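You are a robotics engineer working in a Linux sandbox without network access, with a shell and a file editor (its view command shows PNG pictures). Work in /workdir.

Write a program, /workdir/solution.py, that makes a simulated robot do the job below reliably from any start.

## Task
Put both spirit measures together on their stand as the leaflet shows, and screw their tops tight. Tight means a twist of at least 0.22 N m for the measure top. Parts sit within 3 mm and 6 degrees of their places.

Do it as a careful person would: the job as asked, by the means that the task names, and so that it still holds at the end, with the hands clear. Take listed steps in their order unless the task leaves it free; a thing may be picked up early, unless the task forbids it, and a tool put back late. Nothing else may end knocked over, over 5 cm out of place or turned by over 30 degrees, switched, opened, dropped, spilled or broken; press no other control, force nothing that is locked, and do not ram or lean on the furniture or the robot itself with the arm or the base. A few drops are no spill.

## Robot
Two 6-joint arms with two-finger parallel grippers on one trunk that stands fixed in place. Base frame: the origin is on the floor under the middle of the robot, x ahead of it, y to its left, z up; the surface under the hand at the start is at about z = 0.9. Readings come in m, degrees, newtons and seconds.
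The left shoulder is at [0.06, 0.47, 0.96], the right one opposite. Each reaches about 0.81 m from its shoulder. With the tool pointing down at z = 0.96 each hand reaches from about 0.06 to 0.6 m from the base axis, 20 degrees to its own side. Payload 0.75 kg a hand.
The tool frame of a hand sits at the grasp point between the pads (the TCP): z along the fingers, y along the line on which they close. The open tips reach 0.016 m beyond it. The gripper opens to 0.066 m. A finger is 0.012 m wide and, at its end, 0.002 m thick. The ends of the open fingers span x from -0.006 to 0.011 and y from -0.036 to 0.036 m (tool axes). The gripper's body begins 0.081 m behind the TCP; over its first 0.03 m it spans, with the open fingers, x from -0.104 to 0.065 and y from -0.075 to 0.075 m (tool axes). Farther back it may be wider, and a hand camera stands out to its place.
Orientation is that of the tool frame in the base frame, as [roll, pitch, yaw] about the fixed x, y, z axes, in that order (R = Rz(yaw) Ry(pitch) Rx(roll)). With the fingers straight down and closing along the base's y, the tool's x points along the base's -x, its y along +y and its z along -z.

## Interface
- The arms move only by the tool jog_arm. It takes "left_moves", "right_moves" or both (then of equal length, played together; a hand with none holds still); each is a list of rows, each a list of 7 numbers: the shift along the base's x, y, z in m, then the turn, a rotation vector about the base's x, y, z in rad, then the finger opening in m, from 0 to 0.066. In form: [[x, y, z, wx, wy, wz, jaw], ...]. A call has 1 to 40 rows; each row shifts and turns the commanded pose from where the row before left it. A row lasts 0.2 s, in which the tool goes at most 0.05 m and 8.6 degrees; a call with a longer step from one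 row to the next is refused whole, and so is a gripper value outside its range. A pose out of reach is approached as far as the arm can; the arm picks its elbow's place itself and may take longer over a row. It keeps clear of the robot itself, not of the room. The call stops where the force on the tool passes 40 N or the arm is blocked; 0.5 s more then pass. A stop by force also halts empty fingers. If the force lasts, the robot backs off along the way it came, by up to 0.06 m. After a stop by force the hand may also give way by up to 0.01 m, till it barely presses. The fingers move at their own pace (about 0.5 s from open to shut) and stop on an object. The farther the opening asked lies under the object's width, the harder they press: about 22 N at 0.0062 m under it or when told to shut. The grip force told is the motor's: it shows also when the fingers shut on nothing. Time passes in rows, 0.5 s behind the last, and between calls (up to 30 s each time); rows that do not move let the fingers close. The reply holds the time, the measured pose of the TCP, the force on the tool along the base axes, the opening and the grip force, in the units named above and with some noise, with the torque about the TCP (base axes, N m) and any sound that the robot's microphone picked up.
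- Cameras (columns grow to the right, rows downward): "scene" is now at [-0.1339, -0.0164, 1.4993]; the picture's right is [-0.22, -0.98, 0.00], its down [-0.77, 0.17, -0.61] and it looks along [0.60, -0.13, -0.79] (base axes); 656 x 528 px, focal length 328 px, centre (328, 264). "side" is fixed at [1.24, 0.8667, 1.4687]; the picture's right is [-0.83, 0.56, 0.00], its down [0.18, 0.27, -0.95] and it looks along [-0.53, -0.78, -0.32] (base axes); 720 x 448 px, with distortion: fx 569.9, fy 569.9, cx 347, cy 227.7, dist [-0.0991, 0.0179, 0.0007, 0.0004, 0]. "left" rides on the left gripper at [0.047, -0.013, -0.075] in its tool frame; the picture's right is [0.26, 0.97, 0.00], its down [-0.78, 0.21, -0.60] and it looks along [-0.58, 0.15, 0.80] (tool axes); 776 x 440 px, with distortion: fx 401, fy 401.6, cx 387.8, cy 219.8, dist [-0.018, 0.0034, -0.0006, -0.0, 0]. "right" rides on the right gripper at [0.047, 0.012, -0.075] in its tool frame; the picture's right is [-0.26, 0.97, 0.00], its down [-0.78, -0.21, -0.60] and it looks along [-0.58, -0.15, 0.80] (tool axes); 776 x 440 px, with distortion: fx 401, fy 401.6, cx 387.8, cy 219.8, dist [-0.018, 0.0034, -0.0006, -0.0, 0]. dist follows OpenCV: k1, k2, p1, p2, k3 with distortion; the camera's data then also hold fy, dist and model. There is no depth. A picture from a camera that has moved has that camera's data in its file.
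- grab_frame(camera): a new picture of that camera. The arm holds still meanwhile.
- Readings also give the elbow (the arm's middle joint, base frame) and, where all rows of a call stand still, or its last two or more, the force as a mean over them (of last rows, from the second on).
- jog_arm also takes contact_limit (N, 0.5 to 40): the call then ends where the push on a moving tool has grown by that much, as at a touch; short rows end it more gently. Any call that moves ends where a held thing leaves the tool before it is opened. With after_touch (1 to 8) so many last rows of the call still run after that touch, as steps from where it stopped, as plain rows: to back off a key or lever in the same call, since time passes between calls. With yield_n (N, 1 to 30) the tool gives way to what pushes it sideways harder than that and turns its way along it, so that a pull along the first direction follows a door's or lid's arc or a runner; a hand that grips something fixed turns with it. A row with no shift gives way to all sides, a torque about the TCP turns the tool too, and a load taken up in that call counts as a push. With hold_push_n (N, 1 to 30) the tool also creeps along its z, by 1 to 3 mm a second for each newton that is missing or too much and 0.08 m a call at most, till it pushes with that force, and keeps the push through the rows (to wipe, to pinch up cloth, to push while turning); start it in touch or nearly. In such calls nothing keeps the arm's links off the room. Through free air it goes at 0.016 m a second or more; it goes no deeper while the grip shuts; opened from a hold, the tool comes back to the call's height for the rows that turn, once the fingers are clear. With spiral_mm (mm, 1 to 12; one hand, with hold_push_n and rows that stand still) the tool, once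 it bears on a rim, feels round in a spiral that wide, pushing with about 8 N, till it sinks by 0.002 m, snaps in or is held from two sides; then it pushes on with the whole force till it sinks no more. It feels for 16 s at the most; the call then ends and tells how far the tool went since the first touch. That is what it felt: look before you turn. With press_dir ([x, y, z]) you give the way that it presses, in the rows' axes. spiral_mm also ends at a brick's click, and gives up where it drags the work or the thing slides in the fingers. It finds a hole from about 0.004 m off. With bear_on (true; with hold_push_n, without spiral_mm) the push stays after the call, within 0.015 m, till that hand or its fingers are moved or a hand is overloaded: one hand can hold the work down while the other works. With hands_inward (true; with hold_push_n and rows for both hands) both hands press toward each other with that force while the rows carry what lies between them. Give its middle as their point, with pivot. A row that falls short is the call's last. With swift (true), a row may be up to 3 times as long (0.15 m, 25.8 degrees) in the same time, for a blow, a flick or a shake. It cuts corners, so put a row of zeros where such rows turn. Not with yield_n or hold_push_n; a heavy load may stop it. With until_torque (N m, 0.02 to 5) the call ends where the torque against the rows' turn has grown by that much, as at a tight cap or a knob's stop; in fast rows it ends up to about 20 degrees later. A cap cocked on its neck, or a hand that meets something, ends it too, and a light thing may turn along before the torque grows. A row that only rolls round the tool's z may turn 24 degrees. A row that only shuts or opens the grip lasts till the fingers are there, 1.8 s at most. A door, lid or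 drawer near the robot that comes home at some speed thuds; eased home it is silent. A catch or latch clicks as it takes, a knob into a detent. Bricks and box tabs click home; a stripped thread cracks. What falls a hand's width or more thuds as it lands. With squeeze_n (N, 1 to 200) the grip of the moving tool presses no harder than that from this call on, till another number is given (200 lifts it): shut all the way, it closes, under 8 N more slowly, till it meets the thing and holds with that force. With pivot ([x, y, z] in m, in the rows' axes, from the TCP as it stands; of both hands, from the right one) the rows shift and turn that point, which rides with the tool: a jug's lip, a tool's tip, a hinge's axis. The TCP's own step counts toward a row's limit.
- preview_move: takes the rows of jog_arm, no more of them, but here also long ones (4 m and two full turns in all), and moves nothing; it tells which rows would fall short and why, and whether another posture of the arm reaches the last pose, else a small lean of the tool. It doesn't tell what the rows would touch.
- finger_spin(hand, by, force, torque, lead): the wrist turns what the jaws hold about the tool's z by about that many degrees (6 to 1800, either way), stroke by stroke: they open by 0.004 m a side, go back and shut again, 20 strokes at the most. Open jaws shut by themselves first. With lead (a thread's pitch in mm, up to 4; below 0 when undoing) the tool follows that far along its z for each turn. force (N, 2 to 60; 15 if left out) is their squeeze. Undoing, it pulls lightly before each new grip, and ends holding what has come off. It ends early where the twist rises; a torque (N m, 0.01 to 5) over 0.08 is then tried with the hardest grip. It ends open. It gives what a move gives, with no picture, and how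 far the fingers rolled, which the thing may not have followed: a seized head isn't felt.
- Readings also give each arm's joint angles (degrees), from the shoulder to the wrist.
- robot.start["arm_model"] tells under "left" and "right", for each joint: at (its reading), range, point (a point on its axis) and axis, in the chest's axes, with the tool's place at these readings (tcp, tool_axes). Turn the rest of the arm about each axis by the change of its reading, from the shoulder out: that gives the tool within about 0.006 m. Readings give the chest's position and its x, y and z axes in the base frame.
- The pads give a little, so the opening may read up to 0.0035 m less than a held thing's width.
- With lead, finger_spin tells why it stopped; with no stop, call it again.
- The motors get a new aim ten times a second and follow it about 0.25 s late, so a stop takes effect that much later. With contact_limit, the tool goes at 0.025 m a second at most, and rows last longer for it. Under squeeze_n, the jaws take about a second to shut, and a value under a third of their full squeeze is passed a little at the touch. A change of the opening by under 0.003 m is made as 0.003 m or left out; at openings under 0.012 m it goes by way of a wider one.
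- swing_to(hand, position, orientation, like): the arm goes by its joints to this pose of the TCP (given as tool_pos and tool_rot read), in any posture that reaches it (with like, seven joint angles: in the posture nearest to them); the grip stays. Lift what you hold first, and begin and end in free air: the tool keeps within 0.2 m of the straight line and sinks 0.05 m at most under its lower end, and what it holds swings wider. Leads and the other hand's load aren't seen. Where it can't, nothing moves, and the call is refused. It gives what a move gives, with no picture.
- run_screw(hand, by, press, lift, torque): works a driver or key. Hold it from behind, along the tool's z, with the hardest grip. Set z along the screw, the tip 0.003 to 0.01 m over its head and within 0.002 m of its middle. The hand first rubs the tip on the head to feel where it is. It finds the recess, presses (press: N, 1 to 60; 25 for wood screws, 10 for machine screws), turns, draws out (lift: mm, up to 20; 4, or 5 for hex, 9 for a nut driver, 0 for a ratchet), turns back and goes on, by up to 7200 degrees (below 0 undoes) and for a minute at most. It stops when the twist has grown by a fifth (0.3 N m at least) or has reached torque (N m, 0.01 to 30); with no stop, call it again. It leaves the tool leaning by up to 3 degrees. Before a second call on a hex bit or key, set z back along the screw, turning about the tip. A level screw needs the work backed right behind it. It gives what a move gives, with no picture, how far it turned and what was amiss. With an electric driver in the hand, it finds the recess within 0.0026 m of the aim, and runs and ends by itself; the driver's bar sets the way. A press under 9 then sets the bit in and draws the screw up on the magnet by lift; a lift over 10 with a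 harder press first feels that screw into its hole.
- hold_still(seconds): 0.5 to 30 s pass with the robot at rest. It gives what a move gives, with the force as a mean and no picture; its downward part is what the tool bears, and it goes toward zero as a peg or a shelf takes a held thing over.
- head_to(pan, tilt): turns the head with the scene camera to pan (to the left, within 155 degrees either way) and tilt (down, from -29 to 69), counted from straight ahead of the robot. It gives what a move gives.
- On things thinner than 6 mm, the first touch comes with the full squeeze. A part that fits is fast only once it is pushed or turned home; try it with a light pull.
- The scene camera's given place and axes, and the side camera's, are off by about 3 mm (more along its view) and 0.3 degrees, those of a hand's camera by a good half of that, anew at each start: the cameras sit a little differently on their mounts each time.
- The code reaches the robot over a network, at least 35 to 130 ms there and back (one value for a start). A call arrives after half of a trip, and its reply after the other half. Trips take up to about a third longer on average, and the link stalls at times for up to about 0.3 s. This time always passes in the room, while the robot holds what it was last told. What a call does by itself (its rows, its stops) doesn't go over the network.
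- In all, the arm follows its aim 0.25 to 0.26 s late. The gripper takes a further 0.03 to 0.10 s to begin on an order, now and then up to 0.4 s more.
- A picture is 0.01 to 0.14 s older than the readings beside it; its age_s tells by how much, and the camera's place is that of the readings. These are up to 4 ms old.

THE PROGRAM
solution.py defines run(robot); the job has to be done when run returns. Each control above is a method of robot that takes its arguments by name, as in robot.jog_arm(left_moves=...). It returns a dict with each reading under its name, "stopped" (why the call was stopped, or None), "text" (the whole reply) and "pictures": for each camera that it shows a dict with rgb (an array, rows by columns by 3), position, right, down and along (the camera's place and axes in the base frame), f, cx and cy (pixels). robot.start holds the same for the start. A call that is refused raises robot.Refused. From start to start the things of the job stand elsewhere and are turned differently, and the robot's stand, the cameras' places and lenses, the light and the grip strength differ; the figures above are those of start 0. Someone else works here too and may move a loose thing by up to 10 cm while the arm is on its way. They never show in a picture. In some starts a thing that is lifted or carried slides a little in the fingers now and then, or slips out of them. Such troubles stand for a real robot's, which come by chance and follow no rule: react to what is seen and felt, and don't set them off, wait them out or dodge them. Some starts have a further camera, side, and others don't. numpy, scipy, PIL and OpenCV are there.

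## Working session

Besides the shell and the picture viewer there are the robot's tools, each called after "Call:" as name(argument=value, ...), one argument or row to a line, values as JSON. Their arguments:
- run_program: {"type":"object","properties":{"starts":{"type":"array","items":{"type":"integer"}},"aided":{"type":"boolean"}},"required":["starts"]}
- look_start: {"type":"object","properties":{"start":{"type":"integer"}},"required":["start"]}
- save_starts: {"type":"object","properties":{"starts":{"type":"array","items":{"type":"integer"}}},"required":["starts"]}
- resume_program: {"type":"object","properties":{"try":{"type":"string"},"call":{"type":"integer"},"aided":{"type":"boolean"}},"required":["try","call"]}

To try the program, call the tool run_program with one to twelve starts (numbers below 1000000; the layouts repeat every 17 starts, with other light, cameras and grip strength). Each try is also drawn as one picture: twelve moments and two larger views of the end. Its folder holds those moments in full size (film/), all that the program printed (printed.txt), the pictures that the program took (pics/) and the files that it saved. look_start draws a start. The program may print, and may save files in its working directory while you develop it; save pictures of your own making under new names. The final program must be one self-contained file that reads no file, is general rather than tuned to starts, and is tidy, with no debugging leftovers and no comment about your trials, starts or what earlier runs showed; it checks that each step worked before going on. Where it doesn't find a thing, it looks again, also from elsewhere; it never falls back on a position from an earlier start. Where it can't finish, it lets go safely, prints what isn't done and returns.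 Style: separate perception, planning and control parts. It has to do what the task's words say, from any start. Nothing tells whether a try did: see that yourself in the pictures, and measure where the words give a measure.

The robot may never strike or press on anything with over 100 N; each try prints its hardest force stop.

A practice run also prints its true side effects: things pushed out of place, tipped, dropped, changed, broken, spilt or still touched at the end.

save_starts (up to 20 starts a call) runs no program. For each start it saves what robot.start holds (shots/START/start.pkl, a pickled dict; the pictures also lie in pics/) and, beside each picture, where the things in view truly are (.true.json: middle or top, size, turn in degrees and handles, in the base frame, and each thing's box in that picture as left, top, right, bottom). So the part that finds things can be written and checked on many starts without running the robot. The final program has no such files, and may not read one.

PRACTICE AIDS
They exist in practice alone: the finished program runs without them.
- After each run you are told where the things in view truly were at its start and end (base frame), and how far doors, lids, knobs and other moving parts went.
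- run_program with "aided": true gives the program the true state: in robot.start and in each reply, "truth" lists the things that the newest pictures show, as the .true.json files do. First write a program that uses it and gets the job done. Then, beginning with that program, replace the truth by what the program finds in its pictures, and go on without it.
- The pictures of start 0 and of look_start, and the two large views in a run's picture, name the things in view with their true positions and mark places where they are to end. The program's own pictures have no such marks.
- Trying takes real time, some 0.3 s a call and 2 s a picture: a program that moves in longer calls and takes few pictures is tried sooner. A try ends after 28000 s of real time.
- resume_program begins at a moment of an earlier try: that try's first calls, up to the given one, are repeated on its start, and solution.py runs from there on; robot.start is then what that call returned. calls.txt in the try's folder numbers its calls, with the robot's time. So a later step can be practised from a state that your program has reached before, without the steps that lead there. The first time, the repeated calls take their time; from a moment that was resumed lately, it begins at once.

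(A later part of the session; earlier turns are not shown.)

```bash
cd /workdir; ls; ls src tools; wc -l src/*.py
```

```text
__pycache__
lib.py
pics
runs
shots
solution.py
src
src_028
src_030
src_033
src_034
src_041
start0
tools
view
src:
a_geometry.py
b_models.py
c_vision.py
d_world.py
d_world2.py
e_plan.py
f_arm.py
g_job.py

tools:
__pycache__
allplan.sh
arm0.py
ba.py
ba2.py
build.sh
calls.py
collect.py
collect_survey.py
dev.py
dims.py
ed.py
exp.py
fing.py
fing2.py
geo.py
harness.py
held.py
jl.py
jumps.py
kin.py
leads.py
mklay.py
mock.py
mont.py
moves.py
plot.py
rec.py
replay.py
seats.py
simplan.py
smoke.py
state.py
stub.py
truth.py
vis0.py
   268 src/a_geometry.py
   144 src/b_models.py
   267 src/c_vision.py
   150 src/d_world.py
   308 src/d_world2.py
   487 src/e_plan.py
   152 src/f_arm.py
   541 src/g_job.py
  2317 total
tools/replay.py runs/DIR N = open-loop replay of recorded replies through present lib (log in /tmp/rp)
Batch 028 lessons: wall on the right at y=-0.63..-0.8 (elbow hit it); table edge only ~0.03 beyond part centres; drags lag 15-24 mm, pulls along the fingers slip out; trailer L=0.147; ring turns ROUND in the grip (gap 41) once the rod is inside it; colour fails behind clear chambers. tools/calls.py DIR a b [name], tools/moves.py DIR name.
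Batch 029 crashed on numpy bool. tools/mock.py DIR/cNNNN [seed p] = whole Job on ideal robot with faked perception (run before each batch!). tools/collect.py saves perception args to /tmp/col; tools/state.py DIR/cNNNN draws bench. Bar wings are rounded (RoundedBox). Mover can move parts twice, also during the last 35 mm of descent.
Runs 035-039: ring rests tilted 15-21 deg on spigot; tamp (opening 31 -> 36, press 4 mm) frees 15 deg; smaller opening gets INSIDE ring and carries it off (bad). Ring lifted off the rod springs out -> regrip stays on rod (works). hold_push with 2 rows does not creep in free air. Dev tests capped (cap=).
```

```bash
cd /workdir; ls runs/041_start158 | head -50; cat runs/041_start158/log.txt | cut -c1-220 | head -120
```

```text
c0034.ck
c0095.ck
c0135.ck
calls.txt
film
film.png
log.txt
o0036_see.jpg
o0038_see.jpg
o0046_held.jpg
o0048_held.jpg
o0048_stand.jpg
o0074_seat.jpg
o0074_stand.jpg
o0076_seat.jpg
o0076_stand.jpg
o0081_see.jpg
o0083_see.jpg
o0089_held.jpg
o0091_held.jpg
o0097_see.jpg
o0099_see.jpg
o0104_held.jpg
o0106_held.jpg
o0112_stand.jpg
o0123_stand.jpg
o0125_stand.jpg
o0135_stand.jpg
o0137_see.jpg
o0141_seat.jpg
o0141_stand.jpg
o0143_seat.jpg
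o0143_stand.jpg
o0147_see.jpg
o0149_see.jpg
o0155_held.jpg
o0157_held.jpg
o0163_see.jpg
o0165_see.jpg
o0171_held.jpg
o0173_held.jpg
pics
printed.txt
rec.pkl
solution.py
  29    62   discover 12 12 doubt [('spring', array([348.6, -61.2])), ('valve body', array([ 442.8, -326.1])), ('plunger', array([351.4, 262.8]))]
  29    62   discover 12 ['short chamber', 'valve body'] doubt [('spring', array([342.1, -63.2])), ('plunger', array([343. , 259.9]))]
  31    97   discover 1 ['spring'] doubt []
  34   104   discover 1 ['plunger'] doubt []
  34   104 survey 16 [457.3 -42.5 264.8] cpu 52
  34   104 == push bar 25 ml
  34   104 pick push bar left [349.8   5.5] [-6.9 30. ]
  36   109   see 0.93 (0.29) (0.16) [-0.2  0.1  0.3] 
  38   112   see 0.93 (0.16) (0.16) [-0.8  1.2  0.8] 
  42   118   reach 4 [-0.3 -1.   0. ]
  46   123   held 0.53 0.56 [ 0.2  0.1  0.2 -0.5 -0.   2.1] gap 23.2
  48   126   held 0.57 0.57 [ 0.2  0.  -0.2  0.7 -2.1 -2. ] gap 23.2
  48   126   stand 2mm sup 0.63 share 0.42 off 1.6 yaw -0.4
  57   139   reach 8 [ 0.5 -0.1  0.7]
  58   141   rim 126 [0.  0.5 4.7] -> [ 1.6  2.2 -6.8]
  67   152   reach 9 [-0.4 -0.3 -1.9]
  69   172   ~ 19s dz -26.3 None ['the left tool went since the first touch: [-0.0001, 0.0009, -0.0005]']
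  69   172   rim 52 [ 0.3 -0.4  2.1] -> [  0.5   0.5 -30.7]
  69   172   let go [ 0.5  0.5 21.3] gap 23.2
  74   179   stand 2mm sup 0.68 share 0.93 off 1.1 yaw 0.0
  74   179   seat 1.15 [-0.6  0.2 -1.1  1.7  0.5 -8.7] []
  76   183   stand 2mm sup 0.72 share 0.94 off 0.7 yaw 0.2
  76   183   seat 1.13 [ -0.2  -0.   -1.4   1.3  -1.3 -10.3] []
  76   183 !! Setback advance the part is not on its seat
  76   183   draw back
  78   186 pick spring right [341.8 -63.8] [15. 10.]
  81   198   see 0.88 (0.67) [-0.6  0.6 -0.7] 
  83   201   see 0.79 (0.57) [-0.8 -0.2 -0.3] 
  86   205   reach 3 [ 0.3 -0.8 -0.9]
  89   208   held 0.53 0.63 [-0.  0.  0. -0.  0.  0.] gap 17.6
  91   210   held 0.56 0.63 [-0.  0.  0. -0.  0.  0.] gap 17.6
  93   214   let go z 0.2 gap 17.6
  95   218   down [ 322.5 -129.8]
  95   218 !! Stuck advance no push bar can be brought to the 25 ml rod
  95   218 == bring
  95   218 pick push bar right [ 359.  -195.2] [57.2  0. ]
  97   224   see 1.10 (0.21) (0.25) [ 0.8 -0.7  1.6] 
  99   227   see 1.07 (0.22) (0.20) [ 0.2 -0.7  1.6] 
 101   231   reach 2 [-0.   0.2 -1.2]
 104   235   held 0.71 0.74 [ 0.1  0.1  0.7  0.3 -1.7 -0.2] gap 24.1
 106   240   held 0.73 0.75 [-0.1 -0.1  0.4 -0.1 -0.2  0.5] gap 24.1
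 108   244   let go z 1.6 gap 24.1
 110   247   down [ 361.5 -331.1]
 110   247 drag right 50 ml [-67.5 -99.2   0. ]
 112   252   stand 2mm sup 0.78 share 0.96 off 0.5 yaw 0.2
 123   276   stand 2mm sup 0.71 share 0.98 off 6.8 yaw 3.4
 123   276   dragged [ -59.8  -99.2 -374.1]
 123   276 drag right 50 ml [ 13.  -48.3   0. ]
 125   277   stand 2mm sup 0.72 share 0.91 off 0.5 yaw 0.0
 135   296   stand 2mm sup 0.77 share 0.96 off 2.0 yaw -0.8
 135   296   dragged [  4.9 -48.9   8.9]
 135   296 == push bar 25 ml
 135   296 pick push bar right [461.6   9.7] [ 6.5 35. ]
 137   301   see 0.02 (0.04) (0.05) [ 3.5 -1.4  0.4] []
 137   301 !! Setback pick_up the part is not where it was
 137   301   draw back
 141   307   stand 2mm sup 0.78 share 0.98 off 0.6 yaw -0.1
 141   307   seat 1.13 [-0.4 -0.3 -1.2  0.5 -0.9 -9.8] []
 143   312   stand 2mm sup 0.76 share 1.00 off 0.4 yaw 0.1
 143   312   seat 1.12 [-0.2 -0.5 -0.4  0.1 -0.9 -9.6] []
 143   312 !! Setback advance the part is not on its seat
 143   312   draw back
 145   314 pick spring right [ 322.5 -129.8] [15.1 35. ]
 147   319   see 1.02 (0.66) [ 1.4  0.6 -0.8] 
 149   322   see 0.95 (0.71) [-1.   0.1 -0.2] 
 152   326   reach 3 [ 0.7  0.6 -0.2]
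 155   329   held 0.54 0.52 [ 0. -0.  0.  0.  0.  0.] gap 18.3
 157   334   held 0.53 0.55 [ 0. -0.  0.  0.  0.  0.] gap 18.3
 159   338   let go z 0.3 gap 18.3
 161   340   down [ 321.7 -261.4]
 161   340 pick measure top right [ 477.1 -219.9] [-15.   0.]
 163   346   see 0.91 (0.34) [-1.4 -0.1  1.3] 
 165   350   see 0.89 (0.24) [-1.1  0.2  1.3] 
 167   354   reach 2 [-0.6 -0.4  0.9]
 171   358   held 0.46 0.48 [-0.3  0.   0.2 -0.6 -0.6 -0. ] gap 43.3
 173   362   held 0.46 0.47 [-0.1 -0.1  0.2 -0.3 -0.4 -0. ] gap 43.3
 175   365   let go z 2.4 gap 43.3
 177   368   down [ 491.7 -259.3]
 177   368 !! Stuck advance no push bar can be brought to the 25 ml rod
 178   374 end cpu 77
```

```bash
cd /workdir; cat src/g_job.py
```

```text
SQUEEZE = 18                    # newtons
HARDEST = 200                   # the same, to lift the limit
SNUG = 0.12                     # newton metres at which a top begins to bear
TIGHT = 0.35                    # the same when it is tight, with room for the wrist's own friction
STIFFNESS = 0.95                # newton metres for each radian that a top is turned once it bears
STROKE = 140 * DEG              # the wrist's roll to either side while it turns a top
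SETBACKS = 10                   # that are put up with in one piece of work
SEARCHES = 3                    # of the whole table, before a part is given up
STEPS = 40                      # that one piece of work may take


class Job:
    """The steps of the work, each with its checks."""

    def __init__(self, robot):
        self.robot = robot
        self.rig = Rig(robot.start)
        self.bench = Bench(self.rig)
        self.planner = Planner(self.bench)
        self.arms = {hand: Arm(robot, self.rig, hand) for hand in HANDS}
        self.main = None
        self.last_seen = {}     # where to begin the search for a kind of part that is missing
        self.put_over = None    # the kind of part and the rod over which it was last seen
        self.tamped = False     # whether it has been pushed down since
        self.vain_searches = 0
        self.tight = set()      # the rods whose tops have been screwed tight

    def work(self):
        self.survey()
        far_rod = self.planner.far_rod(self.main)
        if self.planner.mounters(BAR, far_rod):     # the other hand may not reach that rod later on
            with suppress(Stuck):
                self.mount(BAR, far_rod)
        for rod in RODS:
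            self.bring_stand()
            self.mount(BAR, rod)
        self.bring_stand()      # for the last time, since the springs cover what it is drawn by
        for rod in RODS:        # drawing it may have turned the bars
            self.bench.stacks[rod].remove(BAR)
            self.put_over = BAR, rod
            self.mount(BAR, rod)
        for kind, rod in LEAFLET:
            self.mount(kind, rod)

    def persist(self, done, step, what):
        """Takes a step again and again until the work is done, drawing back after each setback."""
        setbacks, bumped = 0, False
        for _ in range(STEPS):
            self.planner.unrest = setbacks
            if done():
                return
            if setbacks > SETBACKS:
                break
            try:
                if bumped:
                    self.look_over_scene()
                bumped = False
                step()
            except Setback as setback:
                setbacks, bumped = setbacks + 1, bumped or isinstance(setback, Bump)
                self.draw_back()
        raise Stuck(what)

    # ---- getting about

    def travel(self, hand, goal, opening=None, rest=1):
        """Takes a hand to a pose, with the other one out of its way."""
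        arm = self.arms[hand]
        for other in self.arms.values():
            if other is not arm:
                self.park(other)
        self.glide(arm, goal, opening, rest)
        return arm

    def glide(self, arm, goal, opening, rest):
        width = arm.gap if arm.load else max(arm.gap, opening or 0)
        arm.opening = opening or arm.opening
        arm.follow(self.planner.route(arm.hand, arm.tool, goal, width, arm.load), rest)

    def park(self, arm):
        if not arm.parked:
            self.glide(arm, parking(arm.hand), None, 0)
            arm.parked = True

    def draw_back(self):
        """Lifts the working hand straight out of whatever it is in, and notes if it has lost its load."""
        for arm in self.arms.values():
            if not arm.parked:
                arm.set_fingers(arm.opening if arm.load else max(arm.opening, 0.03))
                if arm.load and not self.grips(arm, arm.load[0]):
                    self.lose_load(arm)
                course, distance, height, yaw, tilt = stance_of(arm.hand, arm.tool)
                high = drawn_in(arm.hand, np.array([course, distance, max(height, 1.09), yaw, tilt]))
                with suppress(Setback):
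                    arm.rise_to(tool_of(arm.hand, high))

    # ---- looking

    def look_over_scene(self):
        """Looks for the stand with the head's camera; tells whether it is to be seen."""
        for arm in self.arms.values():
            self.park(arm)
        for pan, tilt in ((0, 48), (20, 42), (-20, 54)):
            self.robot.head_to(pan=pan, tilt=tilt)
            if self.bench.find_stand(View(self.robot.grab_frame(camera="scene")["pictures"]["scene"])):
                return True
        return False

    def survey(self):
        """Finds the stand and the parts, and learns from the same pictures how the arms truly stand."""
        bench = self.bench
        if not self.look_over_scene():
            raise Stuck("the stand is not to be seen")
        views = {hand: [self.travel(hand, tool, rest=2).look() for tool in self.planner.first_looks(hand)]
                 for hand in HANDS}
        of_stand = [view for hand in HANDS for view in views[hand][:2]]
        for _ in range(2):
            self.rig.sightings = []
            for view in of_stand:
                bench.learn_fingers(view)
                bench.learn_arm(view)
            if not bench.face_stand(of_stand):
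                break
        views, depth = sum(views.values(), []), bench.stand.place[0]
        area = (depth - 0.2, -0.78), (depth + 0.2, 0.78)
        bench.discover(views, *area)    # with these parts as marks, the rest are found more surely
        with suppress(Setback):
            self.find_parts(views, *area)
        self.main = self.planner.main_hand()

        def step():
            near = [thing.place[:2] for thing in bench.loose + [bench.stand]]
            views.extend(self.search(next(filter(bench.missing, PARTS)), near, views))

        self.persist(lambda: not any(map(bench.missing, PARTS)), step, "not all parts are to be found")
        bench.chart(views)

    def look_at(self, point, heights):
        """A picture of a point of the table, or None if no hand can get one."""
        lookout = next(self.planner.lookouts(point, 0.05, heights=heights), None)
        return lookout and self.travel(*lookout, FULL_OPENING, 2).look()

    def find_parts(self, views, low, high):
        """Notes the parts that some views show, and looks from close by at what they leave in doubt."""
        bench, checked = self.bench, []
        for thing in bench.discover(views, low, high):
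            if bench.lacks(thing) and all(thing.distance(place) > 0.03 for place in checked) and len(checked) < 8:
                checked.append(thing.place)
                view = self.look_at(thing.frame[:3, 3], (1.05, CRUISE))
                if view:
                    needed = 0.72 - 0.06 * self.vain_searches
                    bench.discover([view], thing.place[:2] - 0.05, thing.place[:2] + 0.05, needed)

    def search(self, kind, near, earlier=()):
        """Looks the table over, from some places outwards, until a missing part is found."""
        bench, views = self.bench, []
        points = self.planner.search_points(near, earlier)
        low, high = points.min(0)[:2] - 0.03, points.max(0)[:2] + 0.03
        while len(points) and bench.missing(kind):
            view = self.look_at(points[0], (CRUISE,))
            points = points[length(points - points[0]) > 0.045]
            if view:
                views.append(view)
                self.find_parts([view], low, high)
                points = points[~bench.covers(view, points)]
        if bench.missing(kind):
            self.vain_searches += 1
            raise (Setback if self.vain_searches < SEARCHES else Stuck)(f"a {kind.name} is not to be found")
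        self.vain_searches = 0
        return views

    def search_again(self, kind):
        self.search(kind, [self.last_seen.get(kind, self.bench.stand.place)[:2]])

    def views_of_stand(self, hand, rod=None):
        """Pictures of the stand from one side after another, each of which has renewed its place."""
        for again in (False, True):
            middle = apply(self.bench.stand.frame, (rod.offset / 2 if rod else 0, 0, 0.065))
            seen = False
            for lookout in self.planner.lookouts(middle, 0.16, hand):
                view = self.travel(*lookout, FULL_OPENING, 2).look()
                if self.bench.track_stand(view):
                    seen = True
                    yield view
            if seen or again:
                return
            self.look_over_scene()

    def look_at_stand(self, hand):
        view = next(self.views_of_stand(hand), None)
        if view is None:
            raise Setback("the stand is not where it was")
        return view

    def watch_out(self, view, point):
        if self.bench.review(view, point):
            raise Setback("something has been moved near the hand")

    # ---- handling parts

    @staticmethod
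    def grips(arm, kind):
        return kind.width * kind.squash - 5 * MM < arm.gap < kind.girth + 2.5 * MM

    def lose_load(self, arm):
        self.last_seen[arm.load[0]] = arm.part[:3, 3]
        arm.load, arm.opening = (), max(arm.gap, 0.03)

    def look_at_load(self, arm):
        """Sees how the part now sits in the fingers; returns the picture, with the part as a blocker."""
        kind = arm.load[0]
        if not self.grips(arm, kind):
            self.lose_load(arm)
            raise Setback("the part is gone from the fingers")
        view = arm.look()
        arm.load = kind, self.bench.sight_held(view, *arm.load)
        return view.behind(kind.envelope, inverse(self.rig.camera_on_hand(arm.hand)) @ arm.load[1])

    def pick_up(self, pick):
        thing, kind = pick.thing, pick.thing.kind
        self.last_seen[kind] = thing.place
        self.put_over = (kind, thing.rod) if thing.rod else None
        for near in (False, True):
            above = raised(pick.frame @ pick.grasp, kind.height + LEAD_IN)
            arm = self.travel(pick.hand, *((above, opening_for(kind)) if near else (pick.hover, FULL_OPENING)), 2)
            view = arm.look()
            self.watch_out(view, thing.place)
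            if not self.bench.confirm(view, thing):
                raise Setback("the part is not where it was")
        if not any(self.close_on(arm, kind, raised(pick.frame @ pick.grasp, rise)) for rise in (0.5 * MM, 2.5 * MM)):
            raise Setback("the fingers have missed the part")
        held = inverse(arm.tool) @ pick.frame
        arm.load = kind, shifted(held, (0, -apply(held, (0, 0, kind.grip[0] * MM))[1], 0))
        self.bench.loose.remove(thing)
        arm.rise_to(raised(arm.tool, thing.lift))
        self.look_at_load(arm)
        return arm

    def close_on(self, arm, kind, tool):
        """Grips a part; if the fingers meet nothing or something wider, they open again."""
        arm.reach(tool, PAD, 1.2 * MM)
        arm.set_fingers(0.0, squeeze_n=SQUEEZE)
        if kind is RING:
            arm.jog([np.zeros(6)] * 5)      # it takes a while to give
        if self.grips(arm, kind) and arm.gap < kind.width + 1.5 * MM:
            return True
        arm.set_fingers(opening_for(kind))
        return False

    def let_go(self, arm, rise):
        arm.set_fingers(max(arm.load[0].width if arm.load else 0, arm.gap) + 0.012)
        arm.load = ()
        arm.rise_to(raised(arm.tool, rise), 0.015)

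    def set_down(self, arm, wanted=None):
        """Stands the held part on the table, in the wanted frame if that can be done."""
        kind, frame = arm.load[0], self.planner.setting_down(arm.hand, *arm.load, wanted)
        if frame is None:
            raise Stuck(f"there is no room to set a {kind.name} down")
        self.travel(arm.hand, raised(frame, 0.03) @ inverse(arm.load[1]))
        self.watch_out(self.look_at_load(arm), frame[:3, 3])
        arm.move(raised(frame, 0.005) @ inverse(arm.load[1]), 0.01, 2)
        arm.move(raised(arm.tool, TABLE - 0.5 * MM - arm.part[2, 3]), 0.003, 2)
        place = place_of(arm.part)
        self.bench.loose.append(Thing(kind, place, UPRIGHT))
        self.put_over = None
        self.let_go(arm, kind.height + LEAD_IN)

    def ferry(self, things, hand, useful, avoid=()):
        """Moves one of some things to a spot where it is of use; tells whether there was such a move."""
        for thing in things:
            move = self.planner.ferry(thing, hand, useful, avoid)
            if move:
                pick, frame = move
                self.set_down(self.pick_up(pick), frame)
                return True
        return False

    def hand_over(self, things, hand):
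        """Brings one of some things within a hand's reach; tells whether there was such a move."""
        def handy(thing):
            return self.planner.can_pick(thing, [hand])

        return self.ferry([thing for thing in things if not handy(thing)], hand, handy)

    def make_room(self, point, but=None, room=0.13, avoid=()):
        """Moves a thing away from near a point; tells whether there was such a move."""
        near = [thing for thing in self.bench.loose if thing is not but and thing.distance(point) < room]

        def away(thing):
            return thing.distance(point) > room and self.planner.can_pick(thing)

        return self.ferry(sorted(near, key=lambda thing: thing.distance(point)), self.main, away, avoid)

    def loaded_arm(self):
        return next((arm for arm in self.arms.values() if arm.load), None)

    # ---- the stand

    def bring_stand(self):
        """Slides the stand to where the main hand can stand upright over both rods."""
        self.persist(lambda: self.planner.within_reach(self.main, self.bench.stand.place, 0.003), self.shift_stand,
                     "the stand cannot be brought within reach")

    def shift_stand(self):
        """Does the next thing that brings the stand nearer: clears its way, or draws it along."""
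        planner, bench = self.planner, self.bench
        if self.loaded_arm():
            return self.set_down(self.loaded_arm())
        if any(map(bench.missing, PARTS)):
            return self.search_again(next(filter(bench.missing, PARTS)))
        haul = planner.haul(self.main)
        if haul is None:
            raise Stuck("there is no room for the stand within reach")

        def aside(thing):
            return thing not in planner.in_the_way(haul) and planner.can_pick(thing)

        avoid, pull = [haul.sweep(0.012)], planner.pull(haul.rod, haul.shift)
        if self.ferry(planner.in_the_way(haul), self.main, aside, avoid):
            return None
        if pull:
            return self.drag(haul.rod, *pull)
        if not self.make_room(apply(bench.stand.frame, haul.rod.at(0)), None, 0.17, avoid):
            raise Stuck("there is no way to take hold of the stand")

    def drag(self, rod, hand, way_in, shift):
        before = self.bench.stand.place.copy()
        self.watch_out(self.look_at_stand(hand), apply(self.bench.stand.frame, rod.at(0)) + shift / 2)
        if length(self.bench.stand.place - before) > 0.006:
            return
        arm = self.travel(hand, way_in[0], 0.03)
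        arm.follow([step for a, b in zip(way_in, way_in[1:]) for step in between(a, b, 0.012)[1:]], 2)
        arm.set_fingers(0.0, squeeze_n=HARDEST)
        start, lead, gripped = arm.tool, arm.lead, self.grips(arm, STAND)
        with suppress(Setback):     # if the rod slips out, the picture afterwards tells how far it came
            for _ in range(3 * gripped):
                if length(arm.tool[:2, 3] - shifted(start, shift)[:2, 3]) > 4 * MM:
                    arm.move(shifted(start, shift), 0.008, 2)
            arm.ease(lead)
        gone = (arm.tool - start)[:3, 3] * (1, 1, 0)
        self.bench.dragged(rod, gone[:2])
        arm.set_fingers(0.03)
        arm.follow([shifted(step, gone) for step in way_in[::-1]])
        self.look_at_stand(hand)
        if length(self.bench.stand.place[:2] - before[:2]) < 0.2 * length(shift):
            raise Setback("the stand has not come along")

    # ---- putting together

    def mount(self, kind, rod):
        self.persist(lambda: kind in self.bench.stacks[rod], lambda: self.advance(kind, rod),
                     f"the {kind.name} does not go onto the {rod.name} rod")

    def advance(self, kind, rod):
        """Does the next thing that brings a part of this kind nearer to its seat."""
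        planner, bench = self.planner, self.bench
        arm = self.loaded_arm()
        if arm:
            return self.put_on(arm, rod) if arm.load[0] is kind else self.set_down(arm)
        if bench.missing(kind):
            return self.account_for(kind, rod)
        things = [thing for thing in bench.of_kind(kind) if thing.rod] or bench.of_kind(kind)
        things.sort(key=lambda thing: thing.distance(bench.stand.place))
        picks = [pick for pick in (planner.direct(thing, rod) for thing in things) if pick]
        if picks:
            pick = min(picks, key=lambda pick: pick.cost)
            if not bench.stand_seen_by(pick.hand):
                self.look_at_stand(pick.hand)
            return self.put_on(self.pick_up(pick), rod)
        hands = sorted(planner.mounters(kind, rod), key=lambda hand: hand != self.main)
        if not (any(self.ferry(things, hand, lambda thing: planner.direct(thing, rod)) for hand in hands)
                or any(self.hand_over(things, hand) for hand in hands)
                or any(self.make_room(thing.place, thing) for thing in things if not planner.can_pick(thing))
                or self.make_room(planner.meeting_place())
                or any(self.make_room(thing.place, thing) for thing in things)):
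            raise Stuck(f"no {kind.name} can be brought to the {rod.name} rod")

    def put_on(self, arm, rod):
        planner, kind = self.planner, arm.load[0]
        threaded = kind is RING and not kind.squashed(arm.gap)      # it is round whenever the rod is inside it
        plan = planner.mounting_as_held(arm.hand, *arm.load, rod) if self.bench.stand_seen_by(*HANDS) else None
        if plan and not threaded:
            self.travel(arm.hand, plan.hover, rest=2)
            in_place = self.bench.stand_in_place(self.look_at_load(arm))
            plan = planner.mounting_as_held(arm.hand, *arm.load, rod) if in_place else None
        if plan is None:
            return self.start_over(arm)

        def tool_at(height):
            return planner.over_rod(rod, height, plan.spin) @ inverse(arm.load[1])

        clear = tool_at(rod.summit(kind) + LEAD_IN)
        if not threaded:
            self.travel(arm.hand, clear)
        self.put_over, self.tamped = (kind, rod), False
        if kind is RING:
            arm.move(tool_at(SPIGOT_TOP + LEAD_IN), 0.01, 2)
            self.look_at_load(arm)
        for rim in rod.rims(kind):
            arm.reach(tool_at(rim + (6 if kind is RING else 4) * MM), arm.load[1][:3, 3], 0.7 * MM, 4 * MM)
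            if kind is not RING and not self.pass_rim(arm, rim, 3 * MM if kind is rod.chamber else 5 * MM):
                arm.rise_to(clear, 0.008)
                return self.start_over(arm)
        self.last_seen[kind] = arm.part[:3, 3]
        if kind is TOP:
            arm.set_fingers(FULL_OPENING)
            arm.load = ()
            return self.screw_on(arm, rod)
        self.lower(arm, plan.release)
        self.let_go(arm, clear[2, 3] - arm.tool[2, 3])

    def start_over(self, arm):
        """Sets the part down, to look at the stand with a free view and to take a new grip."""
        self.set_down(arm)
        self.look_at_stand(arm.hand)
        raise Setback("the part could not be put on as it was held")

    @staticmethod
    def height_of(arm):
        return arm.part[2, 3] - TABLE

    def sink_to(self, arm, height, pace):
        arm.move(raised(arm.tool, height - self.height_of(arm)), pace, 2)

    def pass_rim(self, arm, rim, depth):
        """Lowers the part over an edge; if it catches, the hand feels for the bore. Tells whether it is past."""
        kind, gap = arm.load[0], arm.gap
        self.sink_to(arm, rim - 9 * MM, 0.003)
        if self.height_of(arm) > rim - depth and (kind is not CORK or abs(arm.gap - gap) < 0.5 * MM):
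            arm.press(4, spiral_mm=3)
            if self.height_of(arm) > rim - depth:
                self.sink_to(arm, rim - 9 * MM, 0.003)
        return self.height_of(arm) < rim - depth

    def lower(self, arm, height):
        for depth, slack, pace in ((0.5 * MM, MM, 0.008), (3 * MM, 3 * MM, 0.003)):
            if self.height_of(arm) > height + slack:
                self.sink_to(arm, height - depth, pace)

    def tamp(self, rod, frame):
        """Frees a ring that has caught on the spigot: a fingertip pushes its high side down and outwards."""
        tool = self.planner.on_ring(self.main, rod, frame)
        above = raised(tool, rod.tip + LEAD_IN - SPIGOT_TOP)
        arm = self.travel(self.main, above, 0.031)     # too wide for both tips to get inside the ring
        arm.reach(raised(tool, 10 * MM), TIPS, 0.7 * MM)
        arm.move(raised(tool, -4 * MM), 0.003, 2)
        arm.set_fingers(0.036)
        arm.rise_to(above)

    def grip_top(self, arm, rod, yaw):
        """Rolls the open hand back to a yaw and takes hold of the top on a rod."""
        arm.roll(stance_of(arm.hand, arm.tool)[3] - yaw)
        tool, middle = self.planner.on_top(arm.hand, rod, yaw), PAD * (0, 0, 1)
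        arm.settle(tool, middle, 0.8 * MM)
        if abs(arm.tool[2, 3] - tool[2, 3]) > 5 * MM:
            arm.reach(tool, middle, 0.8 * MM, 4 * MM)
        arm.set_fingers(0.0, squeeze_n=HARDEST)
        if not self.grips(arm, TOP):
            arm.set_fingers(FULL_OPENING)
            raise Setback("the fingers have missed the top")

    @staticmethod
    def tighten(arm):
        """Turns on by short steps; tells whether the twist has come up to the full torque."""
        for _ in range(12):
            if arm.roll(np.clip((TIGHT + 0.03 - arm.twist) / STIFFNESS, 2 * DEG, 9 * DEG), 3 * DEG, 3, until_torque=TIGHT):
                return False
            if arm.twist > TIGHT:
                break
        return arm.twist > 0.85 * TIGHT     # a weak grip slips a little sooner

    def screw_on(self, arm, rod):
        """Runs the top down by long strokes until it bears, and then tightens it."""
        snug = tight = False
        try:
            for _ in range(12):
                self.grip_top(arm, rod, 40 * DEG if snug else STROKE)
                tight = snug and self.tighten(arm)
                snug = not snug and arm.roll(2 * STROKE, until_torque=SNUG)
                arm.set_fingers(FULL_OPENING)
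                if tight:
                    self.tight.add(rod)
                    return arm.rise_to(raised(arm.tool, 0.04))
        finally:
            arm.opening = FULL_OPENING
        raise Setback("the top does not come tight")

    def account_for(self, kind, rod):
        """Finds a part that has left the hand: on its seat, stuck above it, or somewhere on the table."""
        bench, frames = self.bench, []
        if self.put_over == (kind, rod):
            hand = next((hand for hand, arm in self.arms.items() if not arm.parked), self.main)
            for view in self.views_of_stand(hand, rod):
                merit, frame = bench.sight_mounted(view, kind, rod)
                if merit > 0.6:
                    frames.append(frame)
                    if seated(kind, frame) and (kind is not TOP or rod in self.tight):
                        return bench.stacks[rod].append(kind)
                if len(frames) == 2:
                    break
        if not frames:
            self.search_again(kind)
        elif kind is TOP:
            self.screw_on(self.travel(self.main, raised(self.planner.on_top(self.main, rod, STROKE), 0.04),
                                      FULL_OPENING), rod)
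        elif kind is RING and not self.tamped and frames[-1][2, 2] > np.cos(28 * DEG):
            self.tamped = True
            self.tamp(rod, frames[-1])
        else:
            bench.note_stuck(kind, rod, frames[-1])
            raise Setback("the part is not on its seat")

    def finish(self):
        """Sets down what is still held and takes the hands away."""
        for _ in range(3):
            try:
                if self.loaded_arm():
                    self.set_down(self.loaded_arm())
                for arm in self.arms.values():
                    self.park(arm)
                return
            except (Setback, Stuck):
                self.draw_back()
        arm = self.loaded_arm()
        if arm:     # no spot could be reached, so it is lowered onto what lies below
            for _ in range(3):
                arm.press(2)
            with suppress(Setback):
                self.let_go(arm, 0.08)


def run(robot):
    job = Job(robot)
    try:
        job.work()
    except (Setback, Stuck, robot.Refused) as reason:
        print("Cannot finish:", reason)
    job.finish()
    undone = [f"{kind.name} on the {rod.name} rod" for kind, rod in LEAFLET if kind not in job.bench.stacks[rod]]
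    print("Not done: " + ", ".join(undone) if undone else "Both measures are put together and their tops are tight.")
```

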